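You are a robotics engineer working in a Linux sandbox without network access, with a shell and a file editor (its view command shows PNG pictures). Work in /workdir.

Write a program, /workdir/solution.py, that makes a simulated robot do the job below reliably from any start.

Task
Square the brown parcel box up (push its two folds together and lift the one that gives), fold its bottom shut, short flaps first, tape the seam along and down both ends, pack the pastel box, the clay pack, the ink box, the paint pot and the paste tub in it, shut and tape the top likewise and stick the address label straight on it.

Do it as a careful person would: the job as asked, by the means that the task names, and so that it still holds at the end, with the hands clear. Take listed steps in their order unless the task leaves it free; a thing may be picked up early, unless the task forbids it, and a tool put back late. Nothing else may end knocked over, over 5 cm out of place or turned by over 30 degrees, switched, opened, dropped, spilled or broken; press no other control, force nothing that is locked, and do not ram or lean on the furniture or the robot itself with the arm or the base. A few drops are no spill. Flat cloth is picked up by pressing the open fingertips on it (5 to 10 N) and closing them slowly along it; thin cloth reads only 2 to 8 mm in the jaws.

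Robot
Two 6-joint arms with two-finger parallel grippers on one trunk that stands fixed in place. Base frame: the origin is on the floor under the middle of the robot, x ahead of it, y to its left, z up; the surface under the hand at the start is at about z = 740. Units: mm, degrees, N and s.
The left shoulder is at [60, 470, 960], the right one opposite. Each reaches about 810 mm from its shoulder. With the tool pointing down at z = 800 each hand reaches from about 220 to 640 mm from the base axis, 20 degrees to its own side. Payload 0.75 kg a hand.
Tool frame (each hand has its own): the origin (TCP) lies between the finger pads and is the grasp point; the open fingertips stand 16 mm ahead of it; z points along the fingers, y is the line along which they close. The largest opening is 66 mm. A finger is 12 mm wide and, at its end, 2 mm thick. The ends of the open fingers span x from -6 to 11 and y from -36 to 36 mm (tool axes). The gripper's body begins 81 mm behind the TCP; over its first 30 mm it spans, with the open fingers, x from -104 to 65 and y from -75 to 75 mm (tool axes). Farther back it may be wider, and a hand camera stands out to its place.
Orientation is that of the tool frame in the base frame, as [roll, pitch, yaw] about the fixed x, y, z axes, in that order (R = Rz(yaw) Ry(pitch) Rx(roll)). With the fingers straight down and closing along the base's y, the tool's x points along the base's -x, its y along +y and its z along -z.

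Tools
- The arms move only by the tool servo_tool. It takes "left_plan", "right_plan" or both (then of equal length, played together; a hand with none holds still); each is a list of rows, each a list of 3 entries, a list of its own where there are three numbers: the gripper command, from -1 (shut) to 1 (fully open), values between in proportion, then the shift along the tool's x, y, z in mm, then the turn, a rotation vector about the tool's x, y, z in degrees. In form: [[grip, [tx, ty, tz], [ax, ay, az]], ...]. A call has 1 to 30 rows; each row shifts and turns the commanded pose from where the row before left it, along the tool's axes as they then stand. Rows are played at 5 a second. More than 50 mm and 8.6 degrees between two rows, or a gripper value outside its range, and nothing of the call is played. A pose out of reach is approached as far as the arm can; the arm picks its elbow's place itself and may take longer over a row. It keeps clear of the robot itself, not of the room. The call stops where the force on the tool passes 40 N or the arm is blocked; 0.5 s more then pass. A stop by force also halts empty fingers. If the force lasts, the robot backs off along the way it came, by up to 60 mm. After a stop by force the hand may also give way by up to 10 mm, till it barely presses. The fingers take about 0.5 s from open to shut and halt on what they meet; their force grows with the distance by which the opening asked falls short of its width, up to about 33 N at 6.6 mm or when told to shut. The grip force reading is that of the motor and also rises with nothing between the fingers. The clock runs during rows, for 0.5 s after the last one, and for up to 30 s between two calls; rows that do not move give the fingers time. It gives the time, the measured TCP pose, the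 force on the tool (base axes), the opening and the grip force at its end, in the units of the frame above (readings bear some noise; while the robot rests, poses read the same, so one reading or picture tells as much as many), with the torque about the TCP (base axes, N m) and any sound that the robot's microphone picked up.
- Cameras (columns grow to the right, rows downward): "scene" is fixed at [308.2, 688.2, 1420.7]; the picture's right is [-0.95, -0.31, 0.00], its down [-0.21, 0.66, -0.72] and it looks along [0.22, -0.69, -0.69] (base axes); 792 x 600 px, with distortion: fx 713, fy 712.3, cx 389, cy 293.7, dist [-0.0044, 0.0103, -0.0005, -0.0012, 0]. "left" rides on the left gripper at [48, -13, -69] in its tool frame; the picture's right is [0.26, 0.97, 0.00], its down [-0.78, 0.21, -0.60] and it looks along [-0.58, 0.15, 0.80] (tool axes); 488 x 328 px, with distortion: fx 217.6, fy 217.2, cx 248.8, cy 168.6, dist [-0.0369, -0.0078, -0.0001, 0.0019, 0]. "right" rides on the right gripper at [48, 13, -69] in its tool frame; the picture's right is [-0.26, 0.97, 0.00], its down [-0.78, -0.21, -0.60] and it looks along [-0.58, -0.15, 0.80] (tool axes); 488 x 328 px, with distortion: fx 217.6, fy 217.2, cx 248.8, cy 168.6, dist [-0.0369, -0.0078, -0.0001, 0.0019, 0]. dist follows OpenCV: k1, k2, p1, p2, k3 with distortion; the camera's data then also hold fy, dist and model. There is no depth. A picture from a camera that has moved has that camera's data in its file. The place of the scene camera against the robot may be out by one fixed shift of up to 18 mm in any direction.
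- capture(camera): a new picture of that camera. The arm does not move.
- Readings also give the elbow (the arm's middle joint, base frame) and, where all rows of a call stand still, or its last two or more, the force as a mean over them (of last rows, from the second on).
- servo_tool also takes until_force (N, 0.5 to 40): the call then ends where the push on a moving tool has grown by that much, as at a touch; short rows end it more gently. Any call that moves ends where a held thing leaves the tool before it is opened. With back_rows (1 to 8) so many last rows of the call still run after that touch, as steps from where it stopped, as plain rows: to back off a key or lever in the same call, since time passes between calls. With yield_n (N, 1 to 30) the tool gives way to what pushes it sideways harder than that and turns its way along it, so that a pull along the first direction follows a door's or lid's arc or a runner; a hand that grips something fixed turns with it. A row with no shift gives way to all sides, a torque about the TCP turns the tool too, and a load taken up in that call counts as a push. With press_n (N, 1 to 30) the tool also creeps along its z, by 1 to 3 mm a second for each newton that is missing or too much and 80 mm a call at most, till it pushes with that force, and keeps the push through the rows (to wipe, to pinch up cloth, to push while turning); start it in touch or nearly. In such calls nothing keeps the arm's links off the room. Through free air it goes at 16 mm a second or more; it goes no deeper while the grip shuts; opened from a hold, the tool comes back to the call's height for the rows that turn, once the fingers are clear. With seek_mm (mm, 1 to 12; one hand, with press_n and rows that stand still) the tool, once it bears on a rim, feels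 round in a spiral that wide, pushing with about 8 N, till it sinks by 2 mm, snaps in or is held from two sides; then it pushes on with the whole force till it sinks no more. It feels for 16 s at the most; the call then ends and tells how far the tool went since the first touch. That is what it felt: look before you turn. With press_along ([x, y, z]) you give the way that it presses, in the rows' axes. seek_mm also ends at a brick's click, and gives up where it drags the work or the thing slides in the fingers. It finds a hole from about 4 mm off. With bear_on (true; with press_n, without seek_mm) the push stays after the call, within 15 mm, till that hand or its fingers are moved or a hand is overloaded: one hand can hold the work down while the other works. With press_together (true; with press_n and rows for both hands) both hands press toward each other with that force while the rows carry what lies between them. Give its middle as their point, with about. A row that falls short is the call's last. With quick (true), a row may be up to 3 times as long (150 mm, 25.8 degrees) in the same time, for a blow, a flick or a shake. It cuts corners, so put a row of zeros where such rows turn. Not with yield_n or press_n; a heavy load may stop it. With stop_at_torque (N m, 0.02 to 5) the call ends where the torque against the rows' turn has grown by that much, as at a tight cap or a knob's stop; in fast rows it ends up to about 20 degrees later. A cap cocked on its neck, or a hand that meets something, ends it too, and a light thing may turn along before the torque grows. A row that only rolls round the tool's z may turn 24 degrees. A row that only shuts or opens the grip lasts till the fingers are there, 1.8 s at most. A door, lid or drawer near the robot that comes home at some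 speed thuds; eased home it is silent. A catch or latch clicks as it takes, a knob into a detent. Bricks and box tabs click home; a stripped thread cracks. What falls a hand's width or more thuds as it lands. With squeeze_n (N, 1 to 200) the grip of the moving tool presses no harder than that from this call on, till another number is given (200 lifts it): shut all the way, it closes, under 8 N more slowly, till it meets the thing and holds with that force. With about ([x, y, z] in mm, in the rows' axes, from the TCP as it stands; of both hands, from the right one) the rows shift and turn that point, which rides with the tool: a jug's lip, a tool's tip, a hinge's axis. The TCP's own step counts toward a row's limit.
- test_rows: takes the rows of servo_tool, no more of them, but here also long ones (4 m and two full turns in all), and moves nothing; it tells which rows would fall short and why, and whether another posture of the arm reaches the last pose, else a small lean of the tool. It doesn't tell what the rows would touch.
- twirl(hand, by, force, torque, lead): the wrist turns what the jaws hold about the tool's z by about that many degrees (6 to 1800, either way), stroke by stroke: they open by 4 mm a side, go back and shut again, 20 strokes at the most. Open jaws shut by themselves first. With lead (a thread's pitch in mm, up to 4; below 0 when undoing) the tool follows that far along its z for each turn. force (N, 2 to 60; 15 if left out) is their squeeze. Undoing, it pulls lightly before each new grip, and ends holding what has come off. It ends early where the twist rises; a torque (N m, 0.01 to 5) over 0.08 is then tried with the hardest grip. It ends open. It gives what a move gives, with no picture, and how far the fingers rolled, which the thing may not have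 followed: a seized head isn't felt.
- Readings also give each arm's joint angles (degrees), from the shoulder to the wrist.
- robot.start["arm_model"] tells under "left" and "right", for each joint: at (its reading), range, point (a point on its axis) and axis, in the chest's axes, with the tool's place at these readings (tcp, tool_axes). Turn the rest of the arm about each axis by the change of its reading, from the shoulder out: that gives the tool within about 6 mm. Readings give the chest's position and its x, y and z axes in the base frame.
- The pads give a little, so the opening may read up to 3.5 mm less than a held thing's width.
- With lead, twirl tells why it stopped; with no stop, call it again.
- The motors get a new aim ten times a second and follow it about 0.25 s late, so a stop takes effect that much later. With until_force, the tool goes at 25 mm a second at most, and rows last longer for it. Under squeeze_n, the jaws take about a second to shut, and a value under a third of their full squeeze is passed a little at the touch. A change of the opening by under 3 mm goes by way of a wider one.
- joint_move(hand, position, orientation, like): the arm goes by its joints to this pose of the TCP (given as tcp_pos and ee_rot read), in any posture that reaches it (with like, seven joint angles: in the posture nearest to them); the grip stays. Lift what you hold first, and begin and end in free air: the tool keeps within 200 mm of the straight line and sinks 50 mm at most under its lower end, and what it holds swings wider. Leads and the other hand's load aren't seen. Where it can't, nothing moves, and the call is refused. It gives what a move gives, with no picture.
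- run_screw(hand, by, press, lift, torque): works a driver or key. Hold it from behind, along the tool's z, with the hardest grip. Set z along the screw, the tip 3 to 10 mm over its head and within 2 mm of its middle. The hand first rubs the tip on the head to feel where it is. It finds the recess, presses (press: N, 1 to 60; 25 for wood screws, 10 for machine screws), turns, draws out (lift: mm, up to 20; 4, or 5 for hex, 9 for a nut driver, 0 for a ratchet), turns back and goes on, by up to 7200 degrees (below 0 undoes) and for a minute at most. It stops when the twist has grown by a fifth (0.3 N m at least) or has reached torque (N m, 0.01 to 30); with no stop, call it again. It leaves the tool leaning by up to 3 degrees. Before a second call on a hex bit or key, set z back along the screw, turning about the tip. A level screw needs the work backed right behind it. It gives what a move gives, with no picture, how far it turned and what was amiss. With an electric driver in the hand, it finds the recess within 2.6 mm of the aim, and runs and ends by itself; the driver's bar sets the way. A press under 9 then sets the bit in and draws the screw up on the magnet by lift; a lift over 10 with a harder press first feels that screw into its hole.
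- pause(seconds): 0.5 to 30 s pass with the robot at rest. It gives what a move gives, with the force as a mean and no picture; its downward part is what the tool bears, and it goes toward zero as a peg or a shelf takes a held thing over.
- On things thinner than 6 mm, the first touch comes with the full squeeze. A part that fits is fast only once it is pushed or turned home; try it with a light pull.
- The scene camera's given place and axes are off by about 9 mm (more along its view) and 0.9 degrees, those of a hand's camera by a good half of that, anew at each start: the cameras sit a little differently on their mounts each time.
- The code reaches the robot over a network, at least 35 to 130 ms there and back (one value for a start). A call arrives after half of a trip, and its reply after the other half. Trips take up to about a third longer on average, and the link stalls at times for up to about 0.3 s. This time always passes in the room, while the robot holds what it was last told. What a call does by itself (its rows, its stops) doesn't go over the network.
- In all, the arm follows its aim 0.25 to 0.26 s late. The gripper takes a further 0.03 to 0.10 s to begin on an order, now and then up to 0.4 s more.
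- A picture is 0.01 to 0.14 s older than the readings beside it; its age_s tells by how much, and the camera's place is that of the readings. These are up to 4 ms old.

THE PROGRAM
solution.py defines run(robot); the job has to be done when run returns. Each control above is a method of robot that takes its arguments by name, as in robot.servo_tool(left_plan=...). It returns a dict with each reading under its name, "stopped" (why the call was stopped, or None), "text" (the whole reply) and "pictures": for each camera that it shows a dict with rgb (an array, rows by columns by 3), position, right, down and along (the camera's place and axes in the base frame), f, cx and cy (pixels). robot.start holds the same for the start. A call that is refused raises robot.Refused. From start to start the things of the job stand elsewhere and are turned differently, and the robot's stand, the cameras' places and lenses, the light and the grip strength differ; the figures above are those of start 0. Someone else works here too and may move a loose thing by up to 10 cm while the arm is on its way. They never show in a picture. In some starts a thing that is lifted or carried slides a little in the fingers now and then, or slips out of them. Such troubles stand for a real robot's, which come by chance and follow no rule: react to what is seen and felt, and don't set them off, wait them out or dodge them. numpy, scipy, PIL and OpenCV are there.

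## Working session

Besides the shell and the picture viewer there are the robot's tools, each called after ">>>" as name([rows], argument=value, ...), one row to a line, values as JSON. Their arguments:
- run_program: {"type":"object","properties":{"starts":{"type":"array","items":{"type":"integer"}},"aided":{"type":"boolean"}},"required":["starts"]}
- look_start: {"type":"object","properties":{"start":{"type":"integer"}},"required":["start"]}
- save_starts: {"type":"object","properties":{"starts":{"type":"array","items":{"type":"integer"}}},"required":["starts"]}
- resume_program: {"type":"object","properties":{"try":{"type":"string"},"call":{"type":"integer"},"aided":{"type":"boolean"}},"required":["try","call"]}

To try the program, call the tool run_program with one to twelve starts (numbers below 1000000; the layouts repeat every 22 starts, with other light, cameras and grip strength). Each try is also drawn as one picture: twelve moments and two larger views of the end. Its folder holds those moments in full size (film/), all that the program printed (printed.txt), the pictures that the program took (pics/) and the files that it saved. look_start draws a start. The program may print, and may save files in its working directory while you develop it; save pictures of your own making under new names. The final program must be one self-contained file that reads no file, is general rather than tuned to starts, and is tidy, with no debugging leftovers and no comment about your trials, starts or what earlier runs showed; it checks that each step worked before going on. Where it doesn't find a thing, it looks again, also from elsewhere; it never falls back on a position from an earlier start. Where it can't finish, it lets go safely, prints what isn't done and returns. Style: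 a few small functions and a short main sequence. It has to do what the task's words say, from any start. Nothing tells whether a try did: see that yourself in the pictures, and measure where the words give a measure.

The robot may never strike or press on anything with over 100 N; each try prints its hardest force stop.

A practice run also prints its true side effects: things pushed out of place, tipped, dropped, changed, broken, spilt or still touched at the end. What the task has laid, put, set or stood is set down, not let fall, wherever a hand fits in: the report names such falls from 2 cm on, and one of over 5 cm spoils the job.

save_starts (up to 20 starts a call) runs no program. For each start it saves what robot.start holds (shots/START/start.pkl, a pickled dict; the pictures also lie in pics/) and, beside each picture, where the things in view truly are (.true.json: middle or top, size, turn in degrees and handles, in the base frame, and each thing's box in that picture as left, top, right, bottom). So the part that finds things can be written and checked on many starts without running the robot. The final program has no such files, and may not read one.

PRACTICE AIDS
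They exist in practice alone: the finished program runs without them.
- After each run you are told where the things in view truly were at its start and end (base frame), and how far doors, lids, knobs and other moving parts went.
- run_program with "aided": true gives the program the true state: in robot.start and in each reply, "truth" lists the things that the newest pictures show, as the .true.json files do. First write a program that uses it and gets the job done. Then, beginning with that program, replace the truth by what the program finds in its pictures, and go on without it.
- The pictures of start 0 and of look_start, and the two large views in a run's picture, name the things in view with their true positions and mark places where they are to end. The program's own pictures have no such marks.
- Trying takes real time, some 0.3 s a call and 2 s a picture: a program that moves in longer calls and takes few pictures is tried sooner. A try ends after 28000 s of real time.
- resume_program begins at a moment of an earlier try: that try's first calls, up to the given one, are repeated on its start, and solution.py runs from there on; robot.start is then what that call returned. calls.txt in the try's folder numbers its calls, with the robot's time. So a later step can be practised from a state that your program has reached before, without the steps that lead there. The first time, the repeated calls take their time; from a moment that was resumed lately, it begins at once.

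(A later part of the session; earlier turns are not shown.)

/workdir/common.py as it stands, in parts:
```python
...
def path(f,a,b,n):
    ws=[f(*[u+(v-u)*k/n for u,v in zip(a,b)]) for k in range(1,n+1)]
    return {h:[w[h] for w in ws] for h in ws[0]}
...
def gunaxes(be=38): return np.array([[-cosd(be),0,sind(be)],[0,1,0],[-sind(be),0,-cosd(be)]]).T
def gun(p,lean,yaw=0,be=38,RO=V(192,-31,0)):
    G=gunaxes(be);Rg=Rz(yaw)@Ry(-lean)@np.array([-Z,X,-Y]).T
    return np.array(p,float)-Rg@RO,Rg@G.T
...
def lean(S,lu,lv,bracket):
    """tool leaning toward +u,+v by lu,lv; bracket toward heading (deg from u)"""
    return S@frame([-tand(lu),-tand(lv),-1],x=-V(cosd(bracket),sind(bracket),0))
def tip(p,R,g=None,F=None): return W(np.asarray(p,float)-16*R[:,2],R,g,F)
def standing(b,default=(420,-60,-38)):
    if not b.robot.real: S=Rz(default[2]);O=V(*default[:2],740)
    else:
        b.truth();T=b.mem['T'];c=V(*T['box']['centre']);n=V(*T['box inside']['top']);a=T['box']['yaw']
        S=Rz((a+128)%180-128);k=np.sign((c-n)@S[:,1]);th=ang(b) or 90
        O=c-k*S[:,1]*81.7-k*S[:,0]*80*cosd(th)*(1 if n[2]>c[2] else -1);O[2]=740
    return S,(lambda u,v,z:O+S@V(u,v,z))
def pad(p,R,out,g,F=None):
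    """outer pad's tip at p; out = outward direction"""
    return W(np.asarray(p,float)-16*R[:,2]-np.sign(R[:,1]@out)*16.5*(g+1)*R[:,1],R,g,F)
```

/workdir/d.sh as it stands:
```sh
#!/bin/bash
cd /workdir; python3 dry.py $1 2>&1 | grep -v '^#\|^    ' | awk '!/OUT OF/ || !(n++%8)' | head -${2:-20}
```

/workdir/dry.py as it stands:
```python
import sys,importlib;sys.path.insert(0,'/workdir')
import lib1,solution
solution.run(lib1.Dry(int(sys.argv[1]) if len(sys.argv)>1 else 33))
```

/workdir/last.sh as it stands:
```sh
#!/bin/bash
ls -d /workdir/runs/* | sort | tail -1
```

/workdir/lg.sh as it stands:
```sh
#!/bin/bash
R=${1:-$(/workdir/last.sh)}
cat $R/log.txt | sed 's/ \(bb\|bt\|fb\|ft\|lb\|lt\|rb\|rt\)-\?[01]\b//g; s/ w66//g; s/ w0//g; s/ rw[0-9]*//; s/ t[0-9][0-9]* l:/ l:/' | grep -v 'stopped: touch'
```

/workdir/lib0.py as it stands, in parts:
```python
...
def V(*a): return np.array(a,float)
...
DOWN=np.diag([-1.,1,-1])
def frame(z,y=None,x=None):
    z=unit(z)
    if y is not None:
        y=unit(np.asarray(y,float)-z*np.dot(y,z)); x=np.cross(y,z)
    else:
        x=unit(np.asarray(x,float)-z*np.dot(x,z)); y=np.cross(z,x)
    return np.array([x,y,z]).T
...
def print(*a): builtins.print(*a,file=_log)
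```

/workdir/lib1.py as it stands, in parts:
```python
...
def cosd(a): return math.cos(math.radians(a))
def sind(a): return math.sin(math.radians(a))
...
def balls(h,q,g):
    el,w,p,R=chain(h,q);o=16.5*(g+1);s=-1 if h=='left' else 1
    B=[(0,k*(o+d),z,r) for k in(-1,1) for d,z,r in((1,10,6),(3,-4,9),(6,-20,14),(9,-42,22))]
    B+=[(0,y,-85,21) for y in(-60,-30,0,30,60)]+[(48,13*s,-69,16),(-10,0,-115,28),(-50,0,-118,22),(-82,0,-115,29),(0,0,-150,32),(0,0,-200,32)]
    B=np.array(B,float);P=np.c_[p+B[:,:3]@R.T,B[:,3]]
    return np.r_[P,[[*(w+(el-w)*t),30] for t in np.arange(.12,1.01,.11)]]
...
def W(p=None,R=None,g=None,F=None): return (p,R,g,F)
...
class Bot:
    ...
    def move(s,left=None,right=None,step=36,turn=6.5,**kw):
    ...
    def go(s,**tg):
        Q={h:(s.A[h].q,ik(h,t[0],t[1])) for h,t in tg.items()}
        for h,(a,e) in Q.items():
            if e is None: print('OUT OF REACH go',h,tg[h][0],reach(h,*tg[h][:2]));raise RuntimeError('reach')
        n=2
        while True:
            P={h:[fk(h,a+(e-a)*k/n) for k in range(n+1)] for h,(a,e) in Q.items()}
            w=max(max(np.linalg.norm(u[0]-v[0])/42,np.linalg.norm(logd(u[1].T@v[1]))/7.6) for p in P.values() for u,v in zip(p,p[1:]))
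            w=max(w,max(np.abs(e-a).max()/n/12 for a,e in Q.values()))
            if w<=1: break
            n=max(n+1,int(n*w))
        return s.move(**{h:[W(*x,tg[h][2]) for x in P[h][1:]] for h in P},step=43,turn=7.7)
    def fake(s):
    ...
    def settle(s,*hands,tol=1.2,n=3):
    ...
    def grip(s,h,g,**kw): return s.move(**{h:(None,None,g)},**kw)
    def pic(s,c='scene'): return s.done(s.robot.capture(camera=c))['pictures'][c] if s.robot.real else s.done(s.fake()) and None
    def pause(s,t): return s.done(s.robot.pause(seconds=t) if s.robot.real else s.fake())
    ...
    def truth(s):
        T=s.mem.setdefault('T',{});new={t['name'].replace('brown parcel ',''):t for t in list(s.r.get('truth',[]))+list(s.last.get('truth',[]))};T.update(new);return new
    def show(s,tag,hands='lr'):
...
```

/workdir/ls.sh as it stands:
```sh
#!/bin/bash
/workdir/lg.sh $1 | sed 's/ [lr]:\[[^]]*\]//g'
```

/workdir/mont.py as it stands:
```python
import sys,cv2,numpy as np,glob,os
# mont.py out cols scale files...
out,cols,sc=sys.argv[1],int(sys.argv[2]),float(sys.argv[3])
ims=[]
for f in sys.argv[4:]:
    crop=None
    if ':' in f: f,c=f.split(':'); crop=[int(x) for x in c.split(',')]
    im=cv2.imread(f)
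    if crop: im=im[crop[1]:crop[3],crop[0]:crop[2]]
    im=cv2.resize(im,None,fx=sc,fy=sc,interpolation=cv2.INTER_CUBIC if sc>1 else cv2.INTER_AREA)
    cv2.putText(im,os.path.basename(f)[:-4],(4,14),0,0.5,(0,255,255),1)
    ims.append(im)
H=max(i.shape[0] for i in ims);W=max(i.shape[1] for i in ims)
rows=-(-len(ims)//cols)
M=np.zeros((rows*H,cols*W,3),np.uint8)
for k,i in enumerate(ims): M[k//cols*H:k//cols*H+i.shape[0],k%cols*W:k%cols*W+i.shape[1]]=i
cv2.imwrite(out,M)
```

```bash
cd /workdir; cat >> common.py <<'E'
def flapgrip(S,P,h,a,u=-80,r=58,pitch=50,back=0,g=None,F=None):
    """left hand on the near corner of the +v long flap folded by a; h hinge height"""
    T=S@Rx(a);z=V(sind(pitch),0,-cosd(pitch))
    return W(P(u,80,h)+T@(V(0,1.7,r)-back*z),T@frame(z,x=-Z),g,F)
E
cat > solution.py <<'E'
import sys,time; sys.path.insert(0,'/workdir')
from common import *
def run(robot):
    b=Bot(robot,('045_start33',106))
    b.pic()
    S,P=standing(b,(415,-69,-43));print(P(0,0,0),S[:,0]*100);u_=S[:,0];v_=S[:,1]
    RH=lean(S,0,-3,90);G=lambda a,**k:flapgrip(S,P,172-5,a,**k)
    b.go(left=G(0,back=70,g=.6),right=tip(P(0,-15,270),RH,1))
    b.move(left=G(0),right=tip(P(0,-15,200),RH));b.grip('left',-1);b.show('grip')
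    b.move(right=tip(P(0,-15,146),RH),left=G(0,F=-6*Z),step=10);b.show('hold');b.pic('left')
    for a in (12,25,40,55): b.move(left=G(a,F=-8*Z-v_*2),turn=3);b.show(a)
    b.pic()
    RR=lean(S,10,-35,90)
    def long(a,r=58,off=0,F=0):
        v=80-r*sind(a)+(3.4+off)*cosd(a);z=172+r*cosd(a)+(3.4+off)*sind(a)-7
        return dict(right=tip(P(30,-v,z),RR,-1,S@V(0,cosd(a),-sind(a))*F))
    b.move(right=tip(P(0,-15,285),RH));b.show('out')
    b.move(right=tip(P(30,-115,285),RR,-1));b.move(**long(0,off=25));b.move(**long(0),step=8);b.show(0)
    for a in (10,20,35,50,70,92):
        b.move(**long(a,F=4),step=8);b.show(a)
    b.pic()
E
./d.sh 33
```

```text
[415. -69. 740.] [ 73.1 -68.2  -0. ]
```

>>> resume_program(try="045_start33", call=106, aided=true)

```text
start 33: the program ran to its end; ended at 230 s after 22 calls; force stops 0; side effects: pc carton back is still touched; pc carton back bottom is still touched; pc carton front bottom is still touched; picture: runs/047_start33/film.png
truly, at the start (base frame, mm): brown parcel box middle [465.0, -25.0, 742.0], turned -90.0 degrees; pastel box middle [524.0, 411.0, 757.0], turned 19.0 degrees; brown parcel box inside top [425.0, -25.0, 823.0], turned -90.0 degrees; clay pack middle [508.0, 320.0, 760.0], turned 19.0 degrees; ink box middle [529.0, 243.0, 773.0], turned 19.0 degrees; paint pot middle [607.0, 355.0, 769.0], turned 109.0 degrees; paste tub middle [619.0, 274.0, 764.0], turned 109.0 degrees; address label middle [679.0, -180.0, 815.0], turned -90.0 degrees; goods tray middle [550.0, 335.0, 745.0], turned 19.0 degrees; brown parcel box front bottom flap middle [379.0, -25.0, 742.0], turned to 0.0 degrees (shut 90.0, open 0.0); brown parcel box left bottom flap middle [383.0, 5.0,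 748.0], turned to 0.0 degrees (shut 90.0, open 0.0); brown parcel box back bottom flap middle [379.0, -185.0, 751.0], turned to 0.0 degrees (shut 90.0, open 0.0); brown parcel box right bottom flap middle [383.0, -215.0, 745.0], turned to -0.0 degrees (shut 90.0, open 0.0); brown parcel box left wall middle [465.0, 5.0, 748.0], turned to 2.0 degrees (shut 90.0, open 0.0); brown parcel box back wall middle [465.0, -185.0, 751.0], turned to 178.0 degrees (shut 90.0, open 0.0); brown parcel box right wall middle [465.0, -215.0, 745.0], turned to 2.0 degrees (shut 90.0, open 0.0)
truly, at the end (base frame, mm): brown parcel box middle [496.0, 33.0, 863.0], turned 150.0 degrees; pastel box middle [524.0, 411.0, 757.0], turned 19.0 degrees; brown parcel box inside top [456.0, -37.0, 904.0], turned 150.0 degrees; clay pack middle [508.0, 320.0, 760.0], turned 19.0 degrees; ink box middle [529.0, 243.0, 773.0], turned 19.0 degrees; paint pot middle [607.0, 355.0, 769.0], turned 109.0 degrees; paste tub middle [619.0, 274.0, 764.0], turned 109.0 degrees; address label middle [679.0, -180.0, 815.0], turned -90.0 degrees; brown parcel box back bottom flap middle [411.0, -103.0, 953.0], turned to 1.7 degrees (shut 90.0, open 0.0); brown parcel box right bottom flap middle [391.0, -1.0, 909.0], turned to 86.4 degrees (shut 90.0, open 0.0); brown parcel box back wall middle [409.0, -106.0, 866.0], turned to 92.2 degrees (shut 90.0, open 0.0); brown parcel box front bottom flap middle [480.0, 4.0, 931.0], turned to 57.5 degrees (shut 90.0, open 0.0); brown parcel box right wall middle [356.0, 19.0, 865.0], turned to 87.8 degrees (shut 90.0, open 0.0); brown parcel box left bottom flap middle [516.0, -70.0, 907.0], turned to 88.9 degrees (shut 90.0, open 0.0); brown parcel box back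 top flap middle [408.0, -108.0, 780.0], turned to -0.7 degrees (shut 90.0, open 0.0); brown parcel box left wall middle [550.0, -92.0, 865.0], turned to 87.8 degrees (shut 90.0, open 0.0)
truly, parts that move: brown parcel box front bottom flap turns from 90 (shut) to 0 (open) degrees: 0 at the start, -1.8 to 57.8 on the way, 57.5 at the end; brown parcel box left bottom flap turns from 90 (shut) to 0 (open) degrees: 0 at the start, 0 to 103.1 on the way, 88.9 at the end; brown parcel box back bottom flap turns from 90 (shut) to 0 (open) degrees: 0 at the start, -4.9 to 8.5 on the way, 1.7 at the end; brown parcel box right bottom flap turns from 90 (shut) to 0 (open) degrees: -0 at the start, -0 to 91.9 on the way, 86.4 at the end; brown parcel box left wall turns from 90 (shut) to 0 (open) degrees: 2 at the start, 2 to 89.7 on the way, 87.8 at the end; brown parcel box back wall turns from 90 (shut) to 0 (open) degrees: 178 at the start, 90.3 to 178 on the way, 92.2 at the end; brown parcel box right wall turns from 90 (shut) to 0 (open) degrees: 2 at the start, 2 to 89.7 on the way, 87.8 at the end; brown parcel box left top flap turns from 90 (shut) to 0 (open) degrees: 0 at the start, 0 to 0 on the way, 0 at the end
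```

```bash
cd /workdir; ./ls.sh; python3 mont.py v/a.png 3 1 $(ls $(./last.sh)/pics/*_scene.png | tail -2 | sed 's/$/:200,130,620,480/') $(ls $(./last.sh)/pics/*_left.png | tail -1)
```

```text
[415.  -67.5 740. ] [ 73.1 -68.2  -0. ]
#110 grip e[0 -1 9] F[-2 5 0] w2 e[-2 -3 6] F[3 2 1] | box[471 -8 867] y138 t90 bb-2 fb-2 lb76 lw87 rb74
#111 hold e[1 0 9] F[-3 3 7] w2 e[3 -2 14] F[1 0 8] | box[473 -6 866] y138 t90 bb-5 fb-2 lb98 lw88 rb88
#113 12 e[2 -1 10] F[1 4 12] w2 e[3 -2 12] F[0 -1 5] | box[472 -7 866] y138 t90 bb-5 bt2 fb8 lb100 lw88 rb90
#114 25 e[1 -2 11] F[2 4 12] w2 e[3 -3 10] F[1 -3 4] | box[471 -8 866] y138 t90 bb-5 bt2 fb21 lb102 lw88 rb91
#115 40 e[-1 -4 12] F[3 1 15] w2 e[3 -3 10] F[0 -1 4] | box[471 -8 867] y138 t90 bb-4 bt2 fb37 lb103 lw88 rb92
#116 55 e[-4 -6 10] F[3 0 14] w2 e[2 -3 9] F[0 0 3] | box[470 -8 867] y138 t90 bb-4 bt2 fb54 lb103 lw88 rb92
#118 out e[-4 -7 10] F[3 0 15] w2 e[-2 -2 7] F[-4 -6 -3] | box[470 -9 867] y138 t90 bt3 fb54 lb89 lw88 rb86
#121 0 e[-4 -7 10] F[2 0 14] w3 e[-2 -2 6] F[-3 -2 -1] | box[470 -9 867] y138 t90 bt3 fb54 lb89 lw88 rb86
#122 10 e[-1 -4 9] F[4 1 14] w3 e[0 -1 5] F[-5 -5 0] | box[473 -5 866] y138 t90 bb6 fb55 ft2 lb89 lw88 rb86
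#123 20 e[2 -2 9] F[2 1 14] w3 e[-1 -4 4] F[-5 -5 0] | box[477 -1 866] y139 t90 bb7 fb55 ft5 lb89 lw88 rb86
#124 35 e[7 2 8] F[5 2 12] w3 e[1 -5 4] F[-6 -7 0] | box[483 10 866] y144 t89 bb8 fb57 ft7 lb89 lw88 rb86
#125 50 e[12 6 8] F[6 2 12] w3 e[0 -7 2] F[-7 -9 1] | box[488 18 866] y147 t89 bb8 fb57 ft9 lb89 lw88 rb87
#126 70 e[18 12 6] F[6 4 12] w3 e[-1 -10 -1] F[-7 -9 2] | box[493 27 864] y149 t88 bb5 fb58 ft12 lb89 lw88 rb87
#127 92 e[20 15 5] F[6 7 11] w3 e[1 -10 7] F[-6 -10 13] | box[496 33 863] y150 t89 bb2 fb58 ft16 lb89 lw88 rb86
```

View /workdir/v/a.png

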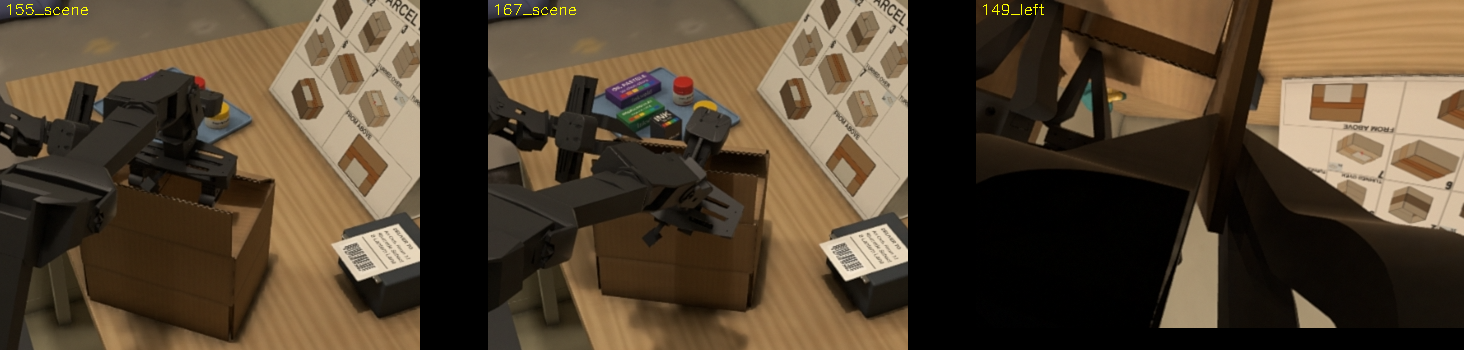

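```bash
cd /workdir; cat >> common.py <<'E'
def flapgrip(S,P,h,a,k=1,u=-82,r=60,pitch=50,back=0,g=None,F=None):
    T=S@Rx(k*a);z=V(sind(pitch),0,-cosd(pitch))
    return W(P(u,80*k,h)+T@(V(0,1.7*k,r)-back*z),T@frame(z,x=-Z),g,F)
E
cat > solution.py <<'E'
import sys,time; sys.path.insert(0,'/workdir')
from common import *
def run(robot):
    b=Bot(robot,('047_start33',118))
    S,P=standing(b,(415,-69,-43));print(P(0,0,0),S[:,0]*100);u_=S[:,0];v_=S[:,1]
    G=lambda a,k,**kw:flapgrip(S,P,172-5,a,k,**kw)
    b.move(right=W(V(400,-330,1020),DOWN))
    for k in (1,-1):
        if k<0:
            b.go(left=G(0,k,back=70,g=.6));b.move(left=G(0,k));b.grip('left',-1);b.move(left=G(0,k,F=-6*Z));b.show('grip')
            for a in (20,40,55): b.move(left=G(a,k,F=-8*Z-k*v_*2),turn=4);b.show(a)
        for a in (68,78): b.move(left=G(a,k,F=-8*Z),turn=4);b.show(a)
        b.move(left=[G(58,k),G(40,k,F=0*Z)]);b.grip('left',-.4);b.move(left=G(40,k,back=70));b.pic();b.show('rel')
    S,P=standing(b,(415,-69,-43))
    RL=lean(S,-25,0,0)
    b.go(left=tip(P(-40,25,275),RL,1))
    b.move(left=tip(P(-40,15,235),RL));b.show('a')
    b.move(left=tip(P(-40,0,205),RL),step=10);b.show('b')
    b.move(left=tip(P(-40,0,168),RL,F=-8*Z),step=10);b.show('c');b.pic();b.pic('left')
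E
./d.sh 33
```

```text
[415. -69. 740.] [ 73.1 -68.2  -0. ]
  WARN #131 {'left fast': (-32, 3)}
```

```bash
cd /workdir; cat > t.py <<'E'
from common import *
import builtins
for psi in (-38,):
 S=Rz(psi);P=lambda u,v,z:V(420,-60,740)+S@V(u,v,z)
 for h in (172,92):
  for k in (1,-1):
   for p in (20,30,40,50,60,70,80):
    qs=[ik('left',*flapgrip(S,P,h,a,k,pitch=p)[:2]) for a in range(0,80,11)]
    builtins.print(h,k,p,[None if q is None else (int(q[3]),int(q[4]),int(q[5])) for q in qs[::1]] if (k<0 and h==172) else [None if q is None else int(q[4]) for q in qs])
E
python3 t.py
```

```text
172 1 20 [61, 66, 73, 79, 86, 92, 98, 103]
172 1 30 [45, 52, 59, 66, 74, 80, 87, 92]
172 1 40 [31, 38, 47, 55, 63, 70, 77, 83]
172 1 50 [18, 28, 37, 46, 54, 62, 69, 75]
172 1 60 [15, 24, 33, 41, 49, 56, 62, 68]
172 1 70 [26, 30, 36, 42, 48, 53, 59, 64]
172 1 80 [40, 42, 44, 47, 51, 54, 58, 62]
172 -1 20 [(-10, 74, 32), (0, 63, 28), (14, 54, 20), (31, 48, 7), (50, 46, -7), (69, 49, -22), (84, 55, -34), (96, 63, -43)]
172 -1 30 [(-18, 58, 39), (-7, 48, 34), (8, 38, 24), (31, 32, 7), (58, 32, -14), (81, 37, -33), (98, 45, -46), (109, 55, -53)]
172 -1 40 [(-30, 46, 50), (-20, 34, 47), (-3, 24, 37), (29, 17, 9), (75, 18, -31), (103, 27, -53), (117, 38, -62), (125, 50, -65)]
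172 -1 50 [(-49, 36, 68), (-45, 25, 72), (-41, 14, 74), (-10, 2, 50), (133, 10, -86), (138, 23, -85), (142, 35, -82), (145, 48, -79)]
172 -1 60 [(-74, 33, 93), (-81, 24, 108), (-99, 17, 134), (-136, 14, 178), (-170, 18, -139), (173, 27, -116), (167, 37, -103), (165, 48, -93)]
172 -1 70 [(-100, 37, 118), (-109, 32, 136), (-122, 29, 157), (-137, 29, -177), (-152, 32, -154), (-163, 37, -134), (-170, 43, -118), (-174, 51, -105)]
172 -1 80 [(-117, 45, 135), (-123, 44, 150), (-129, 43, 166), (-136, 43, -176), (-143, 45, -159), (-148, 48, -144), (-153, 51, -129), (-156, 55, -115)]
92 1 20 [48, 54, 62, 70, 79, 87, 94, 101]
92 1 30 [33, 40, 49, 58, 67, 76, 83, 90]
92 1 40 [19, 29, 39, 49, 58, 67, 75, 82]
92 1 50 [12, 23, 34, 43, 52, 61, 68, 75]
92 1 60 [22, 28, 35, 43, 50, 58, 64, 71]
92 1 70 [37, 39, 43, 48, 53, 58, 63, 68]
92 1 80 [52, 53, 54, 56, 59, 62, 65, 68]
92 -1 20 [60, 50, 41, 38, 39, 45, 54, 64]
92 -1 30 [46, 35, 26, 22, 27, 36, 48, 59]
92 -1 40 [35, 23, 11, 8, 19, 32, 44, 57]
92 -1 50 [30, 19, 9, 10, 21, 33, 45, 56]
92 -1 60 [32, 25, 22, 24, 31, 39, 49, 58]
92 -1 70 [40, 37, 37, 38, 42, 48, 54, 61]
92 -1 80 [51, 50, 51, 52, 54, 57, 61, 64]
```

```bash
cd /workdir; cat >> common.py <<'E'
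def flapgrip(S,P,h,a,k=1,u=-82,r=60,pitch=50,back=0,g=None,F=None,roll=-1):
    T=S@Rx(k*a);z=V(sind(pitch),0,-cosd(pitch))
    return W(P(u,80*k,h)+T@(V(0,1.7*k,r)-back*z),T@frame(z,x=roll*Z),g,F)
E
sed -i 's/G=lambda a,k,\*\*kw:flapgrip(S,P,172-5,a,k,\*\*kw)/G=lambda a,k,**kw:flapgrip(S,P,172-5,a,k,**kw,**(dict(pitch=80,roll=1) if k<0 else {}))/; s/b.go(left=G(0,k,back=70,g=.6))/b.go(left=G(0,k,back=80,g=.6))/' solution.py; ./d.sh 33
```

```text
[415. -69. 740.] [ 73.1 -68.2  -0. ]
```

>>> resume_program(try="047_start33", call=118, aided=true)

```text
start 33: the program ran to its end; ended at 258 s after 26 calls; force stops 0; side effects: pc carton back is still touched; pc carton right bottom is still touched; pc carton back bottom is still touched; picture: runs/048_start33/film.png
truly, at the start (base frame, mm): brown parcel box middle [465.0, -25.0, 742.0], turned -90.0 degrees; pastel box middle [524.0, 411.0, 757.0], turned 19.0 degrees; brown parcel box inside top [425.0, -25.0, 823.0], turned -90.0 degrees; clay pack middle [508.0, 320.0, 760.0], turned 19.0 degrees; ink box middle [529.0, 243.0, 773.0], turned 19.0 degrees; paint pot middle [607.0, 355.0, 769.0], turned 109.0 degrees; paste tub middle [619.0, 274.0, 764.0], turned 109.0 degrees; address label middle [679.0, -180.0, 815.0], turned -90.0 degrees; goods tray middle [550.0, 335.0, 745.0], turned 19.0 degrees; brown parcel box front bottom flap middle [379.0, -25.0, 742.0], turned to 0.0 degrees (shut 90.0, open 0.0); brown parcel box left bottom flap middle [383.0, 5.0, 748.0], turned to 0.0 degrees (shut 90.0, open 0.0); brown parcel box back bottom flap middle [379.0, -185.0, 751.0], turned to 0.0 degrees (shut 90.0, open 0.0); brown parcel box right bottom flap middle [383.0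, -215.0, 745.0], turned to -0.0 degrees (shut 90.0, open 0.0); brown parcel box left wall middle [465.0, 5.0, 748.0], turned to 2.0 degrees (shut 90.0, open 0.0); brown parcel box back wall middle [465.0, -185.0, 751.0], turned to 178.0 degrees (shut 90.0, open 0.0); brown parcel box right wall middle [465.0, -215.0, 745.0], turned to 2.0 degrees (shut 90.0, open 0.0)
truly, at the end (base frame, mm): brown parcel box middle [501.0, 26.0, 866.0], turned 125.0 degrees; pastel box middle [524.0, 411.0, 757.0], turned 19.0 degrees; clay pack middle [508.0, 320.0, 760.0], turned 19.0 degrees; paint pot middle [607.0, 355.0, 769.0], turned 109.0 degrees; paste tub middle [619.0, 274.0, 764.0], turned 109.0 degrees; address label middle [679.0, -180.0, 815.0], turned -90.0 degrees; brown parcel box back bottom flap middle [384.0, -54.0, 947.0], turned to 31.3 degrees (shut 90.0, open 0.0); brown parcel box back wall middle [366.0, -66.0, 866.0], turned to 90.2 degrees (shut 90.0, open 0.0); brown parcel box right bottom flap middle [393.0, 39.0, 904.0], turned to 96.6 degrees (shut 90.0, open 0.0); brown parcel box left bottom flap middle [474.0, -79.0, 912.0], turned to 84.8 degrees (shut 90.0, open 0.0); brown parcel box front bottom flap middle [486.0, 16.0, 948.0], turned to 27.9 degrees (shut 90.0, open 0.0); brown parcel box back top flap middle [366.0, -66.0, 780.0], turned to -0.4 degrees (shut 90.0, open 0.0); brown parcel box left wall middle [497.0, -112.0, 866.0], turned to 89.7 degrees (shut 90.0, open 0.0); brown parcel box left top flap middle [497.0, -112.0, 784.0], turned to 0.0 degrees (shut 90.0, open 0.0); red tape gun middle [496.0, -390.0, 769.0], turned 0.0 degrees; label feeder middle [705.0, -180.0, 777.0], turned -90.0 degrees
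truly, parts that move: brown parcel box front bottom flap turns from 90 (shut) to 0 (open) degrees: 0 at the start, -1.8 to 74.1 on the way, 27.9 at the end; brown parcel box left bottom flap turns from 90 (shut) to 0 (open) degrees: 0 at the start, 0 to 103.1 on the way, 84.8 at the end; brown parcel box back bottom flap turns from 90 (shut) to 0 (open) degrees: 0 at the start, -4.9 to 67.3 on the way, 31.3 at the end; brown parcel box right bottom flap turns from 90 (shut) to 0 (open) degrees: -0 at the start, -0 to 96.6 on the way, 96.6 at the end; brown parcel box left wall turns from 90 (shut) to 0 (open) degrees: 2 at the start, 2 to 89.8 on the way, 89.7 at the end; brown parcel box back wall turns from 90 (shut) to 0 (open) degrees: 178 at the start, 89.9 to 178 on the way, 90.2 at the end; brown parcel box right wall turns from 90 (shut) to 0 (open) degrees: 2 at the start, 2 to 90.1 on the way, 89.8 at the end; brown parcel box left top flap turns from 90 (shut) to 0 (open) degrees: 0 at the start, 0 to 0 on the way, 0 at the end
```

```bash
cd /workdir; ./ls.sh; python3 mont.py v/a.png 2 1 $(ls $(./last.sh)/pics/*_scene.png | tail -3 | sed 's/$/:200,130,620,480/') $(ls $(./last.sh)/pics/*_left.png | tail -1)
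```

```text
[413.6 -68.1 740. ] [ 74.3 -66.9  -0. ]
#120 68 e[0 -2 8] F[2 0 15] w3 e[0 -4 2] F[4 1 1] | box[470 -4 869] y138 t90 fb68 lb89 lw88 rb88
#121 78 e[1 -1 12] F[0 3 21] w2 e[0 -4 2] F[4 1 1] | box[471 -4 869] y138 t90 fb74 ft3 lb89 lw88 rb88
#125 rel e[0 -3 8] F[1 -5 -1] w20 e[0 -4 2] F[3 2 0] | box[471 -9 866] y137 t90 fb36 ft2 lb88 lw88 rb83
#129 grip e[-1 -3 7] F[-1 5 10] w2 e[-1 -4 3] F[2 0 0] | box[470 -7 866] y138 t90 bb2 fb36 lb88 rb83
#130 20 e[2 2 6] F[0 -6 6] w2 e[-1 -4 3] F[2 1 -1] | box[469 3 866] y139 t90 bb21 bt-3 fb28 lb85 rb84
#131 40 e[3 3 3] F[-2 0 12] w2 e[-1 -4 3] F[1 1 0] | box[468 6 866] y139 t90 bb44 fb28 lb86 rb87
#132 55 e[3 1 1] F[-3 1 12] w3 e[-1 -4 3] F[2 0 0] | box[468 6 866] y139 t90 bb60 fb28 lb88 rb88
#133 68 e[-2 -3 5] F[0 1 16] w2 e[-1 -4 3] F[2 1 0] | box[467 4 866] y140 t90 bb67 fb28 lb88 rb88
#134 78 e[-3 -6 16] F[-3 3 25] w4 e[-1 -4 3] F[2 0 -1] | box[469 7 867] y142 t90 bb67 bt2 fb28 lb88 rb89
#138 rel e[2 -3 7] F[2 -4 -2] w20 e[-1 -4 4] F[1 0 0] | box[466 7 866] y141 t90 bb35 fb28 lb86 rb87
#140 a e[-1 0 9] F[1 -1 3] e[-1 -4 4] F[1 1 0] | box[500 25 866] y125 t90 bb31 fb28 lb85 lw90 rb85
#141 b e[0 -1 8] F[0 -1 2] e[-1 -4 4] F[1 0 0] | box[500 25 866] y125 t90 bb31 fb28 lb85 lw90 rb85
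#142 c e[-5 0 -2] F[0 -2 10] e[-1 -4 4] F[0 0 -1] | box[501 26 866] y125 t90 bb31 fb28 lb85 lw90 rb97
```

View /workdir/v/a.png

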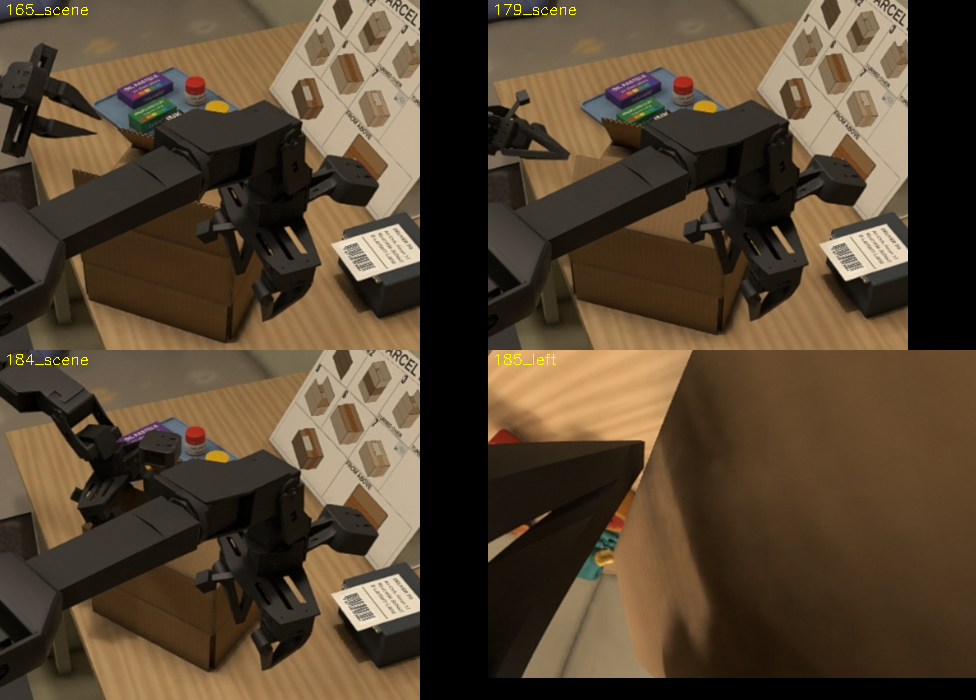

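```bash
cd /workdir; python3 - <<'E'
s=open('lib1.py').read()
s=s.replace("""        return s.move(**{h:[W(*x,tg[h][2]) for x in P[h][1:]] for h in P},step=43,turn=7.7)""","""        if 'box' in s.mem:
            S,O,hs=s.mem['box']
            for h,(a,e) in Q.items():
                d=[]
                for k in range(n+1):
                    B=balls(h,a+(e-a)*k/n,tg[h][2] if tg[h][2] is not None else s.A[h].g);d.append((np.linalg.norm(np.maximum(np.abs((B[:,:3]-O)@S)-hs,0),axis=1)-B[:,3]).min())
                if min(d)<10: print(f'  WARN #{s.n+1} box',h,np.round(d).astype(int))
        return s.move(**{h:[W(*x,tg[h][2]) for x in P[h][1:]] for h in P},step=43,turn=7.7)""")
open('lib1.py','w').write(s)
s=open('common.py').read()
s=s.replace("    return S,(lambda u,v,z:O+S@V(u,v,z))","    b.mem['box']=(S,O,V(114,84,b.mem.get('H',252)))\n    return S,(lambda u,v,z:O+S@V(u,v,z))")
open('common.py','w').write(s)
E
cat > solution.py <<'E'
import sys,time; sys.path.insert(0,'/workdir')
from common import *
def run(robot):
    b=Bot(robot,('048_start33',138));b.mem['H']=240
    S,P=standing(b,(414,-58,-39));print(P(0,0,0),S[:,0]*100);u_=S[:,0];v_=S[:,1]
    RL=lean(S,-25,15,0);RR=lean(S,15,-35,90)
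    def long(a,r=58,off=0,F=0,RL=RL):
        v=80-r*sind(a)+(3.4+off)*cosd(a);z=172+r*cosd(a)+(3.4+off)*sind(a)-7
        return dict(left=pad(P(-40,v,z),RL,v_,.5,S@V(0,-cosd(a),-sind(a))*F),right=tip(P(40,-v,z),RR,-1,S@V(0,cosd(a),-sind(a))*F))
    b.move(left=W(P(-190,0,300)))
    b.go(left=pad(P(-40,75,275),RL,v_,.5),right=tip(P(40,-90,275),RR,-1))
    b.move(**long(30,off=20));b.show('at')
    for a,F in((35,0),(55,2),(75,4),(92,5)): b.move(**long(a,F=F),step=8);b.show(a)
    RL=lean(S,-25,0,0)
    b.move(left=tip(P(-40,0,168),RL,F=-10*Z));b.show('across')
    b.move(right=tip(P(40,-60,240),RR,F=0*Z));b.pic();b.show('held');b.pic('left')
    b.move(right=W(V(430,-330,1000)));b.go(right=W(V(450,-397,900),DOWN,1));b.pic();b.show('x')
E
./d.sh 33
```

```text
[414. -58. 740.] [ 77.7 -62.9  -0. ]
  WARN #140 box left [72 64 59 56 53 51 49 48 46 43 40 37 34 30 27 24 21 16 10  9 13 18 26 28 34]
```

>>> resume_program(try="048_start33", call=138, aided=true)

```text
start 33: the program ran to its end; ended at 270 s after 14 calls; force stops 0; side effects: pc carton back bottom is still touched; pc carton front bottom is still touched; picture: runs/049_start33/film.png
truly, at the start (base frame, mm): brown parcel box middle [465.0, -25.0, 742.0], turned -90.0 degrees; pastel box middle [524.0, 411.0, 757.0], turned 19.0 degrees; brown parcel box inside top [425.0, -25.0, 823.0], turned -90.0 degrees; clay pack middle [508.0, 320.0, 760.0], turned 19.0 degrees; ink box middle [529.0, 243.0, 773.0], turned 19.0 degrees; paint pot middle [607.0, 355.0, 769.0], turned 109.0 degrees; paste tub middle [619.0, 274.0, 764.0], turned 109.0 degrees; address label middle [679.0, -180.0, 815.0], turned -90.0 degrees; goods tray middle [550.0, 335.0, 745.0], turned 19.0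 degrees; brown parcel box front bottom flap middle [379.0, -25.0, 742.0], turned to 0.0 degrees (shut 90.0, open 0.0); brown parcel box left bottom flap middle [383.0, 5.0, 748.0], turned to 0.0 degrees (shut 90.0, open 0.0); brown parcel box back bottom flap middle [379.0, -185.0, 751.0], turned to 0.0 degrees (shut 90.0, open 0.0); brown parcel box right bottom flap middle [383.0, -215.0, 745.0], turned to -0.0 degrees (shut 90.0, open 0.0); brown parcel box left wall middle [465.0, 5.0, 748.0], turned to 2.0 degrees (shut 90.0, open 0.0); brown parcel box back wall middle [465.0, -185.0, 751.0], turned to 178.0 degrees (shut 90.0, open 0.0); brown parcel box right wall middle [465.0, -215.0, 745.0], turned to 2.0 degrees (shut 90.0, open 0.0)
truly, at the end (base frame, mm): brown parcel box middle [465.0, 7.0, 866.0], turned 142.0 degrees; pastel box middle [524.0, 411.0, 757.0], turned 19.0 degrees; brown parcel box inside top [415.0, -58.0, 906.0], turned 142.0 degrees; clay pack middle [508.0, 320.0, 760.0], turned 19.0 degrees; ink box middle [529.0, 243.0, 773.0], turned 19.0 degrees; paint pot middle [607.0, 355.0, 769.0], turned 109.0 degrees; paste tub middle [619.0, 274.0, 764.0], turned 109.0 degrees; address label middle [679.0, -180.0, 815.0], turned -90.0 degrees; brown parcel box right bottom flap middle [359.0, -14.0, 908.0], turned to 90.0 degrees (shut 90.0, open 0.0); brown parcel box front bottom flap middle [440.0, -25.0, 912.0], turned to 90.3 degrees (shut 90.0, open 0.0); brown parcel box back bottom flap middle [390.0, -90.0, 913.0], turned to 89.2 degrees (shut 90.0, open 0.0); brown parcel box back wall middle [365.0, -122.0, 866.0], turned to 90.1 degrees (shut 90.0, open 0.0); brown parcel box left bottom flap middle [471.0, -102.0, 908.0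], turned to 90.0 degrees (shut 90.0, open 0.0); red tape gun middle [496.0, -390.0, 769.0], turned 0.0 degrees; brown parcel box left wall middle [503.0, -127.0, 866.0], turned to 89.9 degrees (shut 90.0, open 0.0); brown parcel box back top flap middle [365.0, -122.0, 780.0], turned to 0.8 degrees (shut 90.0, open 0.0)
truly, parts that move: brown parcel box front bottom flap turns from 90 (shut) to 0 (open) degrees: 0 at the start, 0 to 90.3 on the way, 90.3 at the end; brown parcel box left bottom flap turns from 90 (shut) to 0 (open) degrees: 0 at the start, 0 to 90 on the way, 90 at the end; brown parcel box back bottom flap turns from 90 (shut) to 0 (open) degrees: 0 at the start, -1.3 to 90.3 on the way, 89.2 at the end; brown parcel box right bottom flap turns from 90 (shut) to 0 (open) degrees: -0 at the start, -0 to 90 on the way, 90 at the end; brown parcel box left wall turns from 90 (shut) to 0 (open) degrees: 2 at the start, 2 to 90.3 on the way, 89.9 at the end; brown parcel box back wall turns from 90 (shut) to 0 (open) degrees: 178 at the start, 89.7 to 178 on the way, 90.1 at the end; brown parcel box right wall turns from 90 (shut) to 0 (open) degrees: 2 at the start, 2 to 90.3 on the way, 89.9 at the end; brown parcel box right top flap turns from 90 (shut) to 0 (open) degrees: 0.1 at the start, 0.1 to 0.1 on the way, 0.1 at the end
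```

```bash
cd /workdir; ./ls.sh; python3 mont.py v/a.png 3 1 $(ls $(./last.sh)/pics/*_scene.png | tail -2 | sed 's/$/:200,130,620,480/') $(ls $(./last.sh)/pics/*_left.png | tail -1)
```

```text
[416.7 -56.8 740. ] [ 77.7 -62.9  -0. ]
  WARN #140 box left [72 64 59 56 54 51 50 49 47 44 41 38 35 32 28 25 22 17 11  9 13 18 26 28 34]
#141 at e[1 0 8] F[1 0 2] w49 e[-1 0 7] F[0 1 2] | box[469 6 866] y141 t90 bb35 fb31 lb86 lw89 rb87
#142 35 e[3 2 7] F[0 2 2] w49 e[-1 -1 8] F[-4 -3 1] | box[467 6 866] y142 t90 bb35 fb33 lb86 lw89 rb86
#143 55 e[3 2 8] F[2 0 4] w50 e[-1 -1 7] F[-5 -4 2] | box[466 7 866] y142 t90 bb55 fb53 lb88 lw90 rb88
#144 75 e[4 3 6] F[2 2 6] w49 e[-1 -1 7] F[-4 -5 5] | box[467 8 866] y142 t90 bb78 fb75 lb89 lw90 rb89
#145 92 e[6 4 9] F[-1 4 15] w49 e[-1 -1 14] F[-3 -4 17] | box[468 10 866] y142 t90 bb90 bt-2 fb90 lb90 lw90 rb90
#146 across e[4 2 9] F[-2 5 14] w50 e[-1 -1 14] F[-2 -3 15] | box[468 10 866] y142 t90 bb90 fb90 lb90 lw90 rb90
#148 held e[2 -1 9] F[1 -2 14] w49 e[-1 -1 6] F[2 2 -2] | box[465 7 866] y142 t90 bb89 fb90 lb90 lw90 rb90
#152 x e[2 -1 9] F[1 -1 15] w49 e[0 0 4] F[-5 -1 -1] | box[465 7 866] y142 t90 bb89 fb90 lb90 lw90 rb90
```

View /workdir/v/a.png

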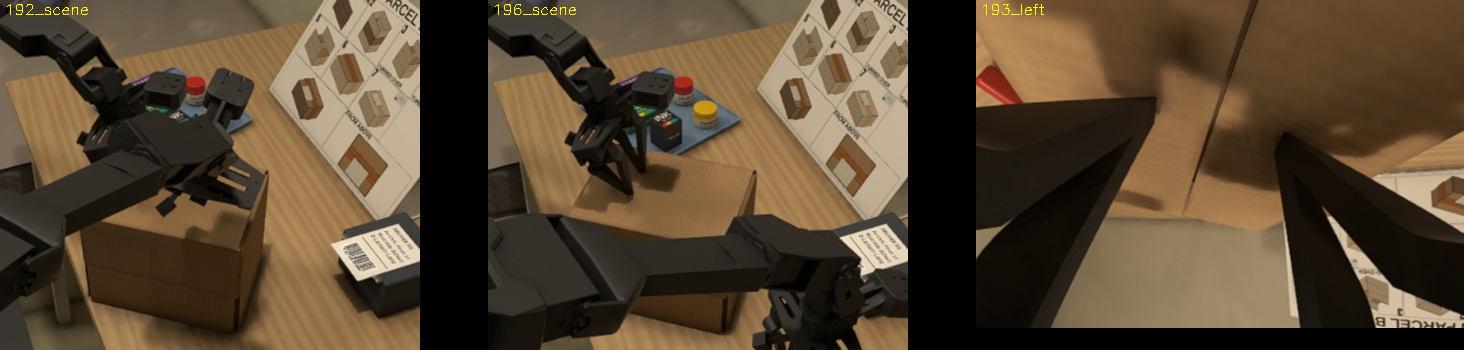

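```bash
cd /workdir; cat > solution.py <<'E'
import sys,time; sys.path.insert(0,'/workdir')
from common import *
def run(robot):
    b=Bot(robot,('049_start33',152));b.mem['H']=176
    S,P=standing(b,(415,-58,-38));u_=S[:,0];v_=S[:,1];psi=math.degrees(math.atan2(u_[1],u_[0]))
    def tg(tag):
        b.show(tag);t=b.truth().get('red tape gun');print('   ',t and (t['centre'],t['yaw'],t['tilt']),[k for k in b.truth() if 'tape' in k and 'gun' not in k],[l for l in b.r['text'].split('\n') if 'sound' in l or 'hear' in l])
    RG=gunaxes(33).T
    b.move(right=W(V(440,-397,830),RG));b.settle('right')
    b.move(right=W(V(450,-397,764),RG),step=12);b.settle('right');b.grip('right',-1);b.show('grip')
    b.move(right=W(V(450,-397,800)),step=8);b.move(right=W(V(430,-397,1000)));b.pic();tg('lift')
    g=lambda u,z,l,F=None:W(*gun(P(u,0,z+8),l,psi),None,F)
    b.move(right=W(*gun(P(170,-120,190),0,psi)),turn=5)
    b.move(right=g(160,130,-8));b.pic();tg('near')
    b.move(right=g(127,130,-8),step=6);b.move(right=g(124,130,-8,-5*u_),left=W(F=-10*Z+3*u_));b.pause(2);b.pic();tg('press')
    b.move(right=g(124,165,-8),step=4);b.pic();tg('up')
    b.move(right=[g(121,180,-8,-4*u_-3*Z),g(110,184,-5,-6*Z),g(90,184,5)],step=3);b.pic();b.pic('left');tg('over')
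    b.move(right=g(50,184,10),step=4);b.pic();b.pic('left');tg('top')
    b.move(right=g(60,230,10,0*Z),step=4);b.pic();b.pic('left');tg('lifted')
E
./d.sh 33
```

```text
  WARN #153 {'right fast': (-27, 6)}
  WARN #157 {'right fast': (-23, 1)}
```

```bash
cd /workdir; sed -i 's/RG=gunaxes(33).T/RG=gunaxes(5).T/; s/b.move(right=W(\*gun(P(170,-120,190),0,psi)),turn=5)/b.go(right=W(*gun(P(190,-60,200),-8,psi)))/' solution.py; ./d.sh 33
```

```text
(no output)
```

>>> resume_program(try="049_start33", call=152, aided=true)

```text
start 33: the program ran to its end; ended at 313 s after 28 calls; force stops 0; side effects: pc carton back bottom is still touched; pc carton front bottom is still touched; pc gun is still touched; picture: runs/050_start33/film.png
truly, at the start (base frame, mm): brown parcel box middle [465.0, -25.0, 742.0], turned -90.0 degrees; pastel box middle [524.0, 411.0, 757.0], turned 19.0 degrees; brown parcel box inside top [425.0, -25.0, 823.0], turned -90.0 degrees; clay pack middle [508.0, 320.0, 760.0], turned 19.0 degrees; ink box middle [529.0, 243.0, 773.0], turned 19.0 degrees; paint pot middle [607.0, 355.0, 769.0], turned 109.0 degrees; paste tub middle [619.0, 274.0, 764.0], turned 109.0 degrees; address label middle [679.0, -180.0, 815.0], turned -90.0 degrees; goods tray middle [550.0, 335.0, 745.0], turned 19.0 degrees; brown parcel box front bottom flap middle [379.0, -25.0, 742.0], turned to 0.0 degrees (shut 90.0, open 0.0); brown parcel box left bottom flap middle [383.0, 5.0, 748.0], turned to 0.0 degrees (shut 90.0, open 0.0); brown parcel box back bottom flap middle [379.0, -185.0, 751.0], turned to 0.0 degrees (shut 90.0, open 0.0); brown parcel box right bottom flap middle [383.0, -215.0, 745.0], turned to -0.0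 degrees (shut 90.0, open 0.0); brown parcel box left wall middle [465.0, 5.0, 748.0], turned to 2.0 degrees (shut 90.0, open 0.0); brown parcel box back wall middle [465.0, -185.0, 751.0], turned to 178.0 degrees (shut 90.0, open 0.0); brown parcel box right wall middle [465.0, -215.0, 745.0], turned to 2.0 degrees (shut 90.0, open 0.0)
truly, at the end (base frame, mm): brown parcel box middle [465.0, 7.0, 866.0], turned 142.0 degrees; pastel box middle [524.0, 411.0, 757.0], turned 19.0 degrees; brown parcel box inside top [415.0, -58.0, 906.0], turned 142.0 degrees; clay pack middle [508.0, 320.0, 760.0], turned 19.0 degrees; ink box middle [529.0, 243.0, 773.0], turned 19.0 degrees; paint pot middle [607.0, 355.0, 769.0], turned 109.0 degrees; address label middle [679.0, -180.0, 815.0], turned -90.0 degrees; brown parcel box right bottom flap middle [359.0, -14.0, 908.0], turned to 90.0 degrees (shut 90.0, open 0.0); brown parcel box front bottom flap middle [440.0, -25.0, 912.0], turned to 90.3 degrees (shut 90.0, open 0.0); brown parcel box back bottom flap middle [389.0, -90.0, 913.0], turned to 89.4 degrees (shut 90.0, open 0.0); red tape gun middle [475.0, -122.0, 1116.0], turned -41.0 degrees; brown parcel box right wall middle [326.0, 11.0, 866.0], turned to 89.7 degrees (shut 90.0, open 0.0); brown parcel box back wall middle [364.0, -122.0, 866.0], turned to 90.3 degrees (shut 90.0, open 0.0); brown parcel box left bottom flap middle [471.0, -101.0, 908.0], turned to 90.0 degrees (shut 90.0, open 0.0); brown parcel box right top flap middle [327.0, 11.0, 784.0], turned to 0.1 degrees (shut 90.0, open 0.0); brown parcel box left wall middle [503.0, -127.0, 866.0], turned to 89.7 degrees (shut 90.0, open 0.0)
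truly, parts that move: brown parcel box front bottom flap turns from 90 (shut) to 0 (open) degrees: 0 at the start, 0 to 90.3 on the way, 90.3 at the end; brown parcel box left bottom flap turns from 90 (shut) to 0 (open) degrees: 0 at the start, 0 to 90 on the way, 90 at the end; brown parcel box back bottom flap turns from 90 (shut) to 0 (open) degrees: 0 at the start, 0 to 90.3 on the way, 89.4 at the end; brown parcel box right bottom flap turns from 90 (shut) to 0 (open) degrees: -0 at the start, -0 to 90 on the way, 90 at the end; brown parcel box left wall turns from 90 (shut) to 0 (open) degrees: 2 at the start, 2 to 89.9 on the way, 89.7 at the end; brown parcel box back wall turns from 90 (shut) to 0 (open) degrees: 178 at the start, 90.1 to 178 on the way, 90.3 at the end; brown parcel box right wall turns from 90 (shut) to 0 (open) degrees: 2 at the start, 2 to 89.9 on the way, 89.7 at the end; brown parcel box right top flap turns from 90 (shut) to 0 (open) degrees: 0.1 at the start, 0.1 to 0.1 on the way, 0.1 at the end
```

```bash
cd /workdir; ./lg.sh | sed 's/ bb.*//'; python3 mont.py v/a.png 3 1 $(ls $(./last.sh)/pics/*_scene.png | tail -6 | sed 's/$/:200,130,620,480/') $(ls $(./last.sh)/pics/*_left.png | tail -3)
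```

```text
#158 grip l:[382 -28 932] e[1 -1 9] F[1 -1 15] w49 r:[449 -398 763] e[-1 -1 -1] F[1 0 3] w22 | box[465 7 866] y142 t90
#161 lift l:[382 -28 932] e[1 -1 9] F[0 0 13] w49 r:[427 -397 997] e[-3 0 -3] F[1 0 -7] w22 | box[465 7 866] y142 t90
    ([474.0, -382.0, 972.0], -1.0, 34) [] []
#164 near l:[382 -28 932] e[1 -1 9] F[1 0 14] w49 r:[580 -192 1063] e[-6 -1 0] F[-2 0 -2] w22
    ([582.0, -203.0, 1004.0], 157.0, 88) [] []
#168 press l:[382 -29 932] e[1 -1 9] F[-2 1 14] w49 r:[552 -168 1065] e[-6 1 1] F[10 0 -4] w22
    ([557.0, -180.0, 1007.0], 168.0, 88) [] []
#170 up l:[382 -29 932] e[1 -1 9] F[-2 2 15] w49 r:[550 -164 1097] e[-8 5 -2] F[4 -2 -8] w22
    ([557.0, -178.0, 1039.0], 172.0, 88) [] []
#174 over l:[382 -29 932] e[1 -1 9] F[-2 2 14] w49 r:[506 -142 1107] e[9 -21 -19] F[11 1 -2] w22 | box[465 7 866] y142 t90
    ([522.0, -166.0, 1052.0], -54.0, 87) [] []
#177 top l:[382 -29 932] e[1 -1 9] F[-2 2 13] w49 r:[462 -109 1118] e[10 -23 -8] F[7 0 1] w24 | box[465 7 866] y142 t90
    ([488.0, -140.0, 1070.0], -45.0, 85) [] []
#180 lifted l:[382 -29 932] e[2 -1 9] F[-2 1 14] w49 r:[456 -96 1172] e[-4 -4 0] F[-4 -3 -7] w22 | box[465 7 866] y142 t90
    ([475.0, -122.0, 1116.0], -41.0, 89) [] []
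```

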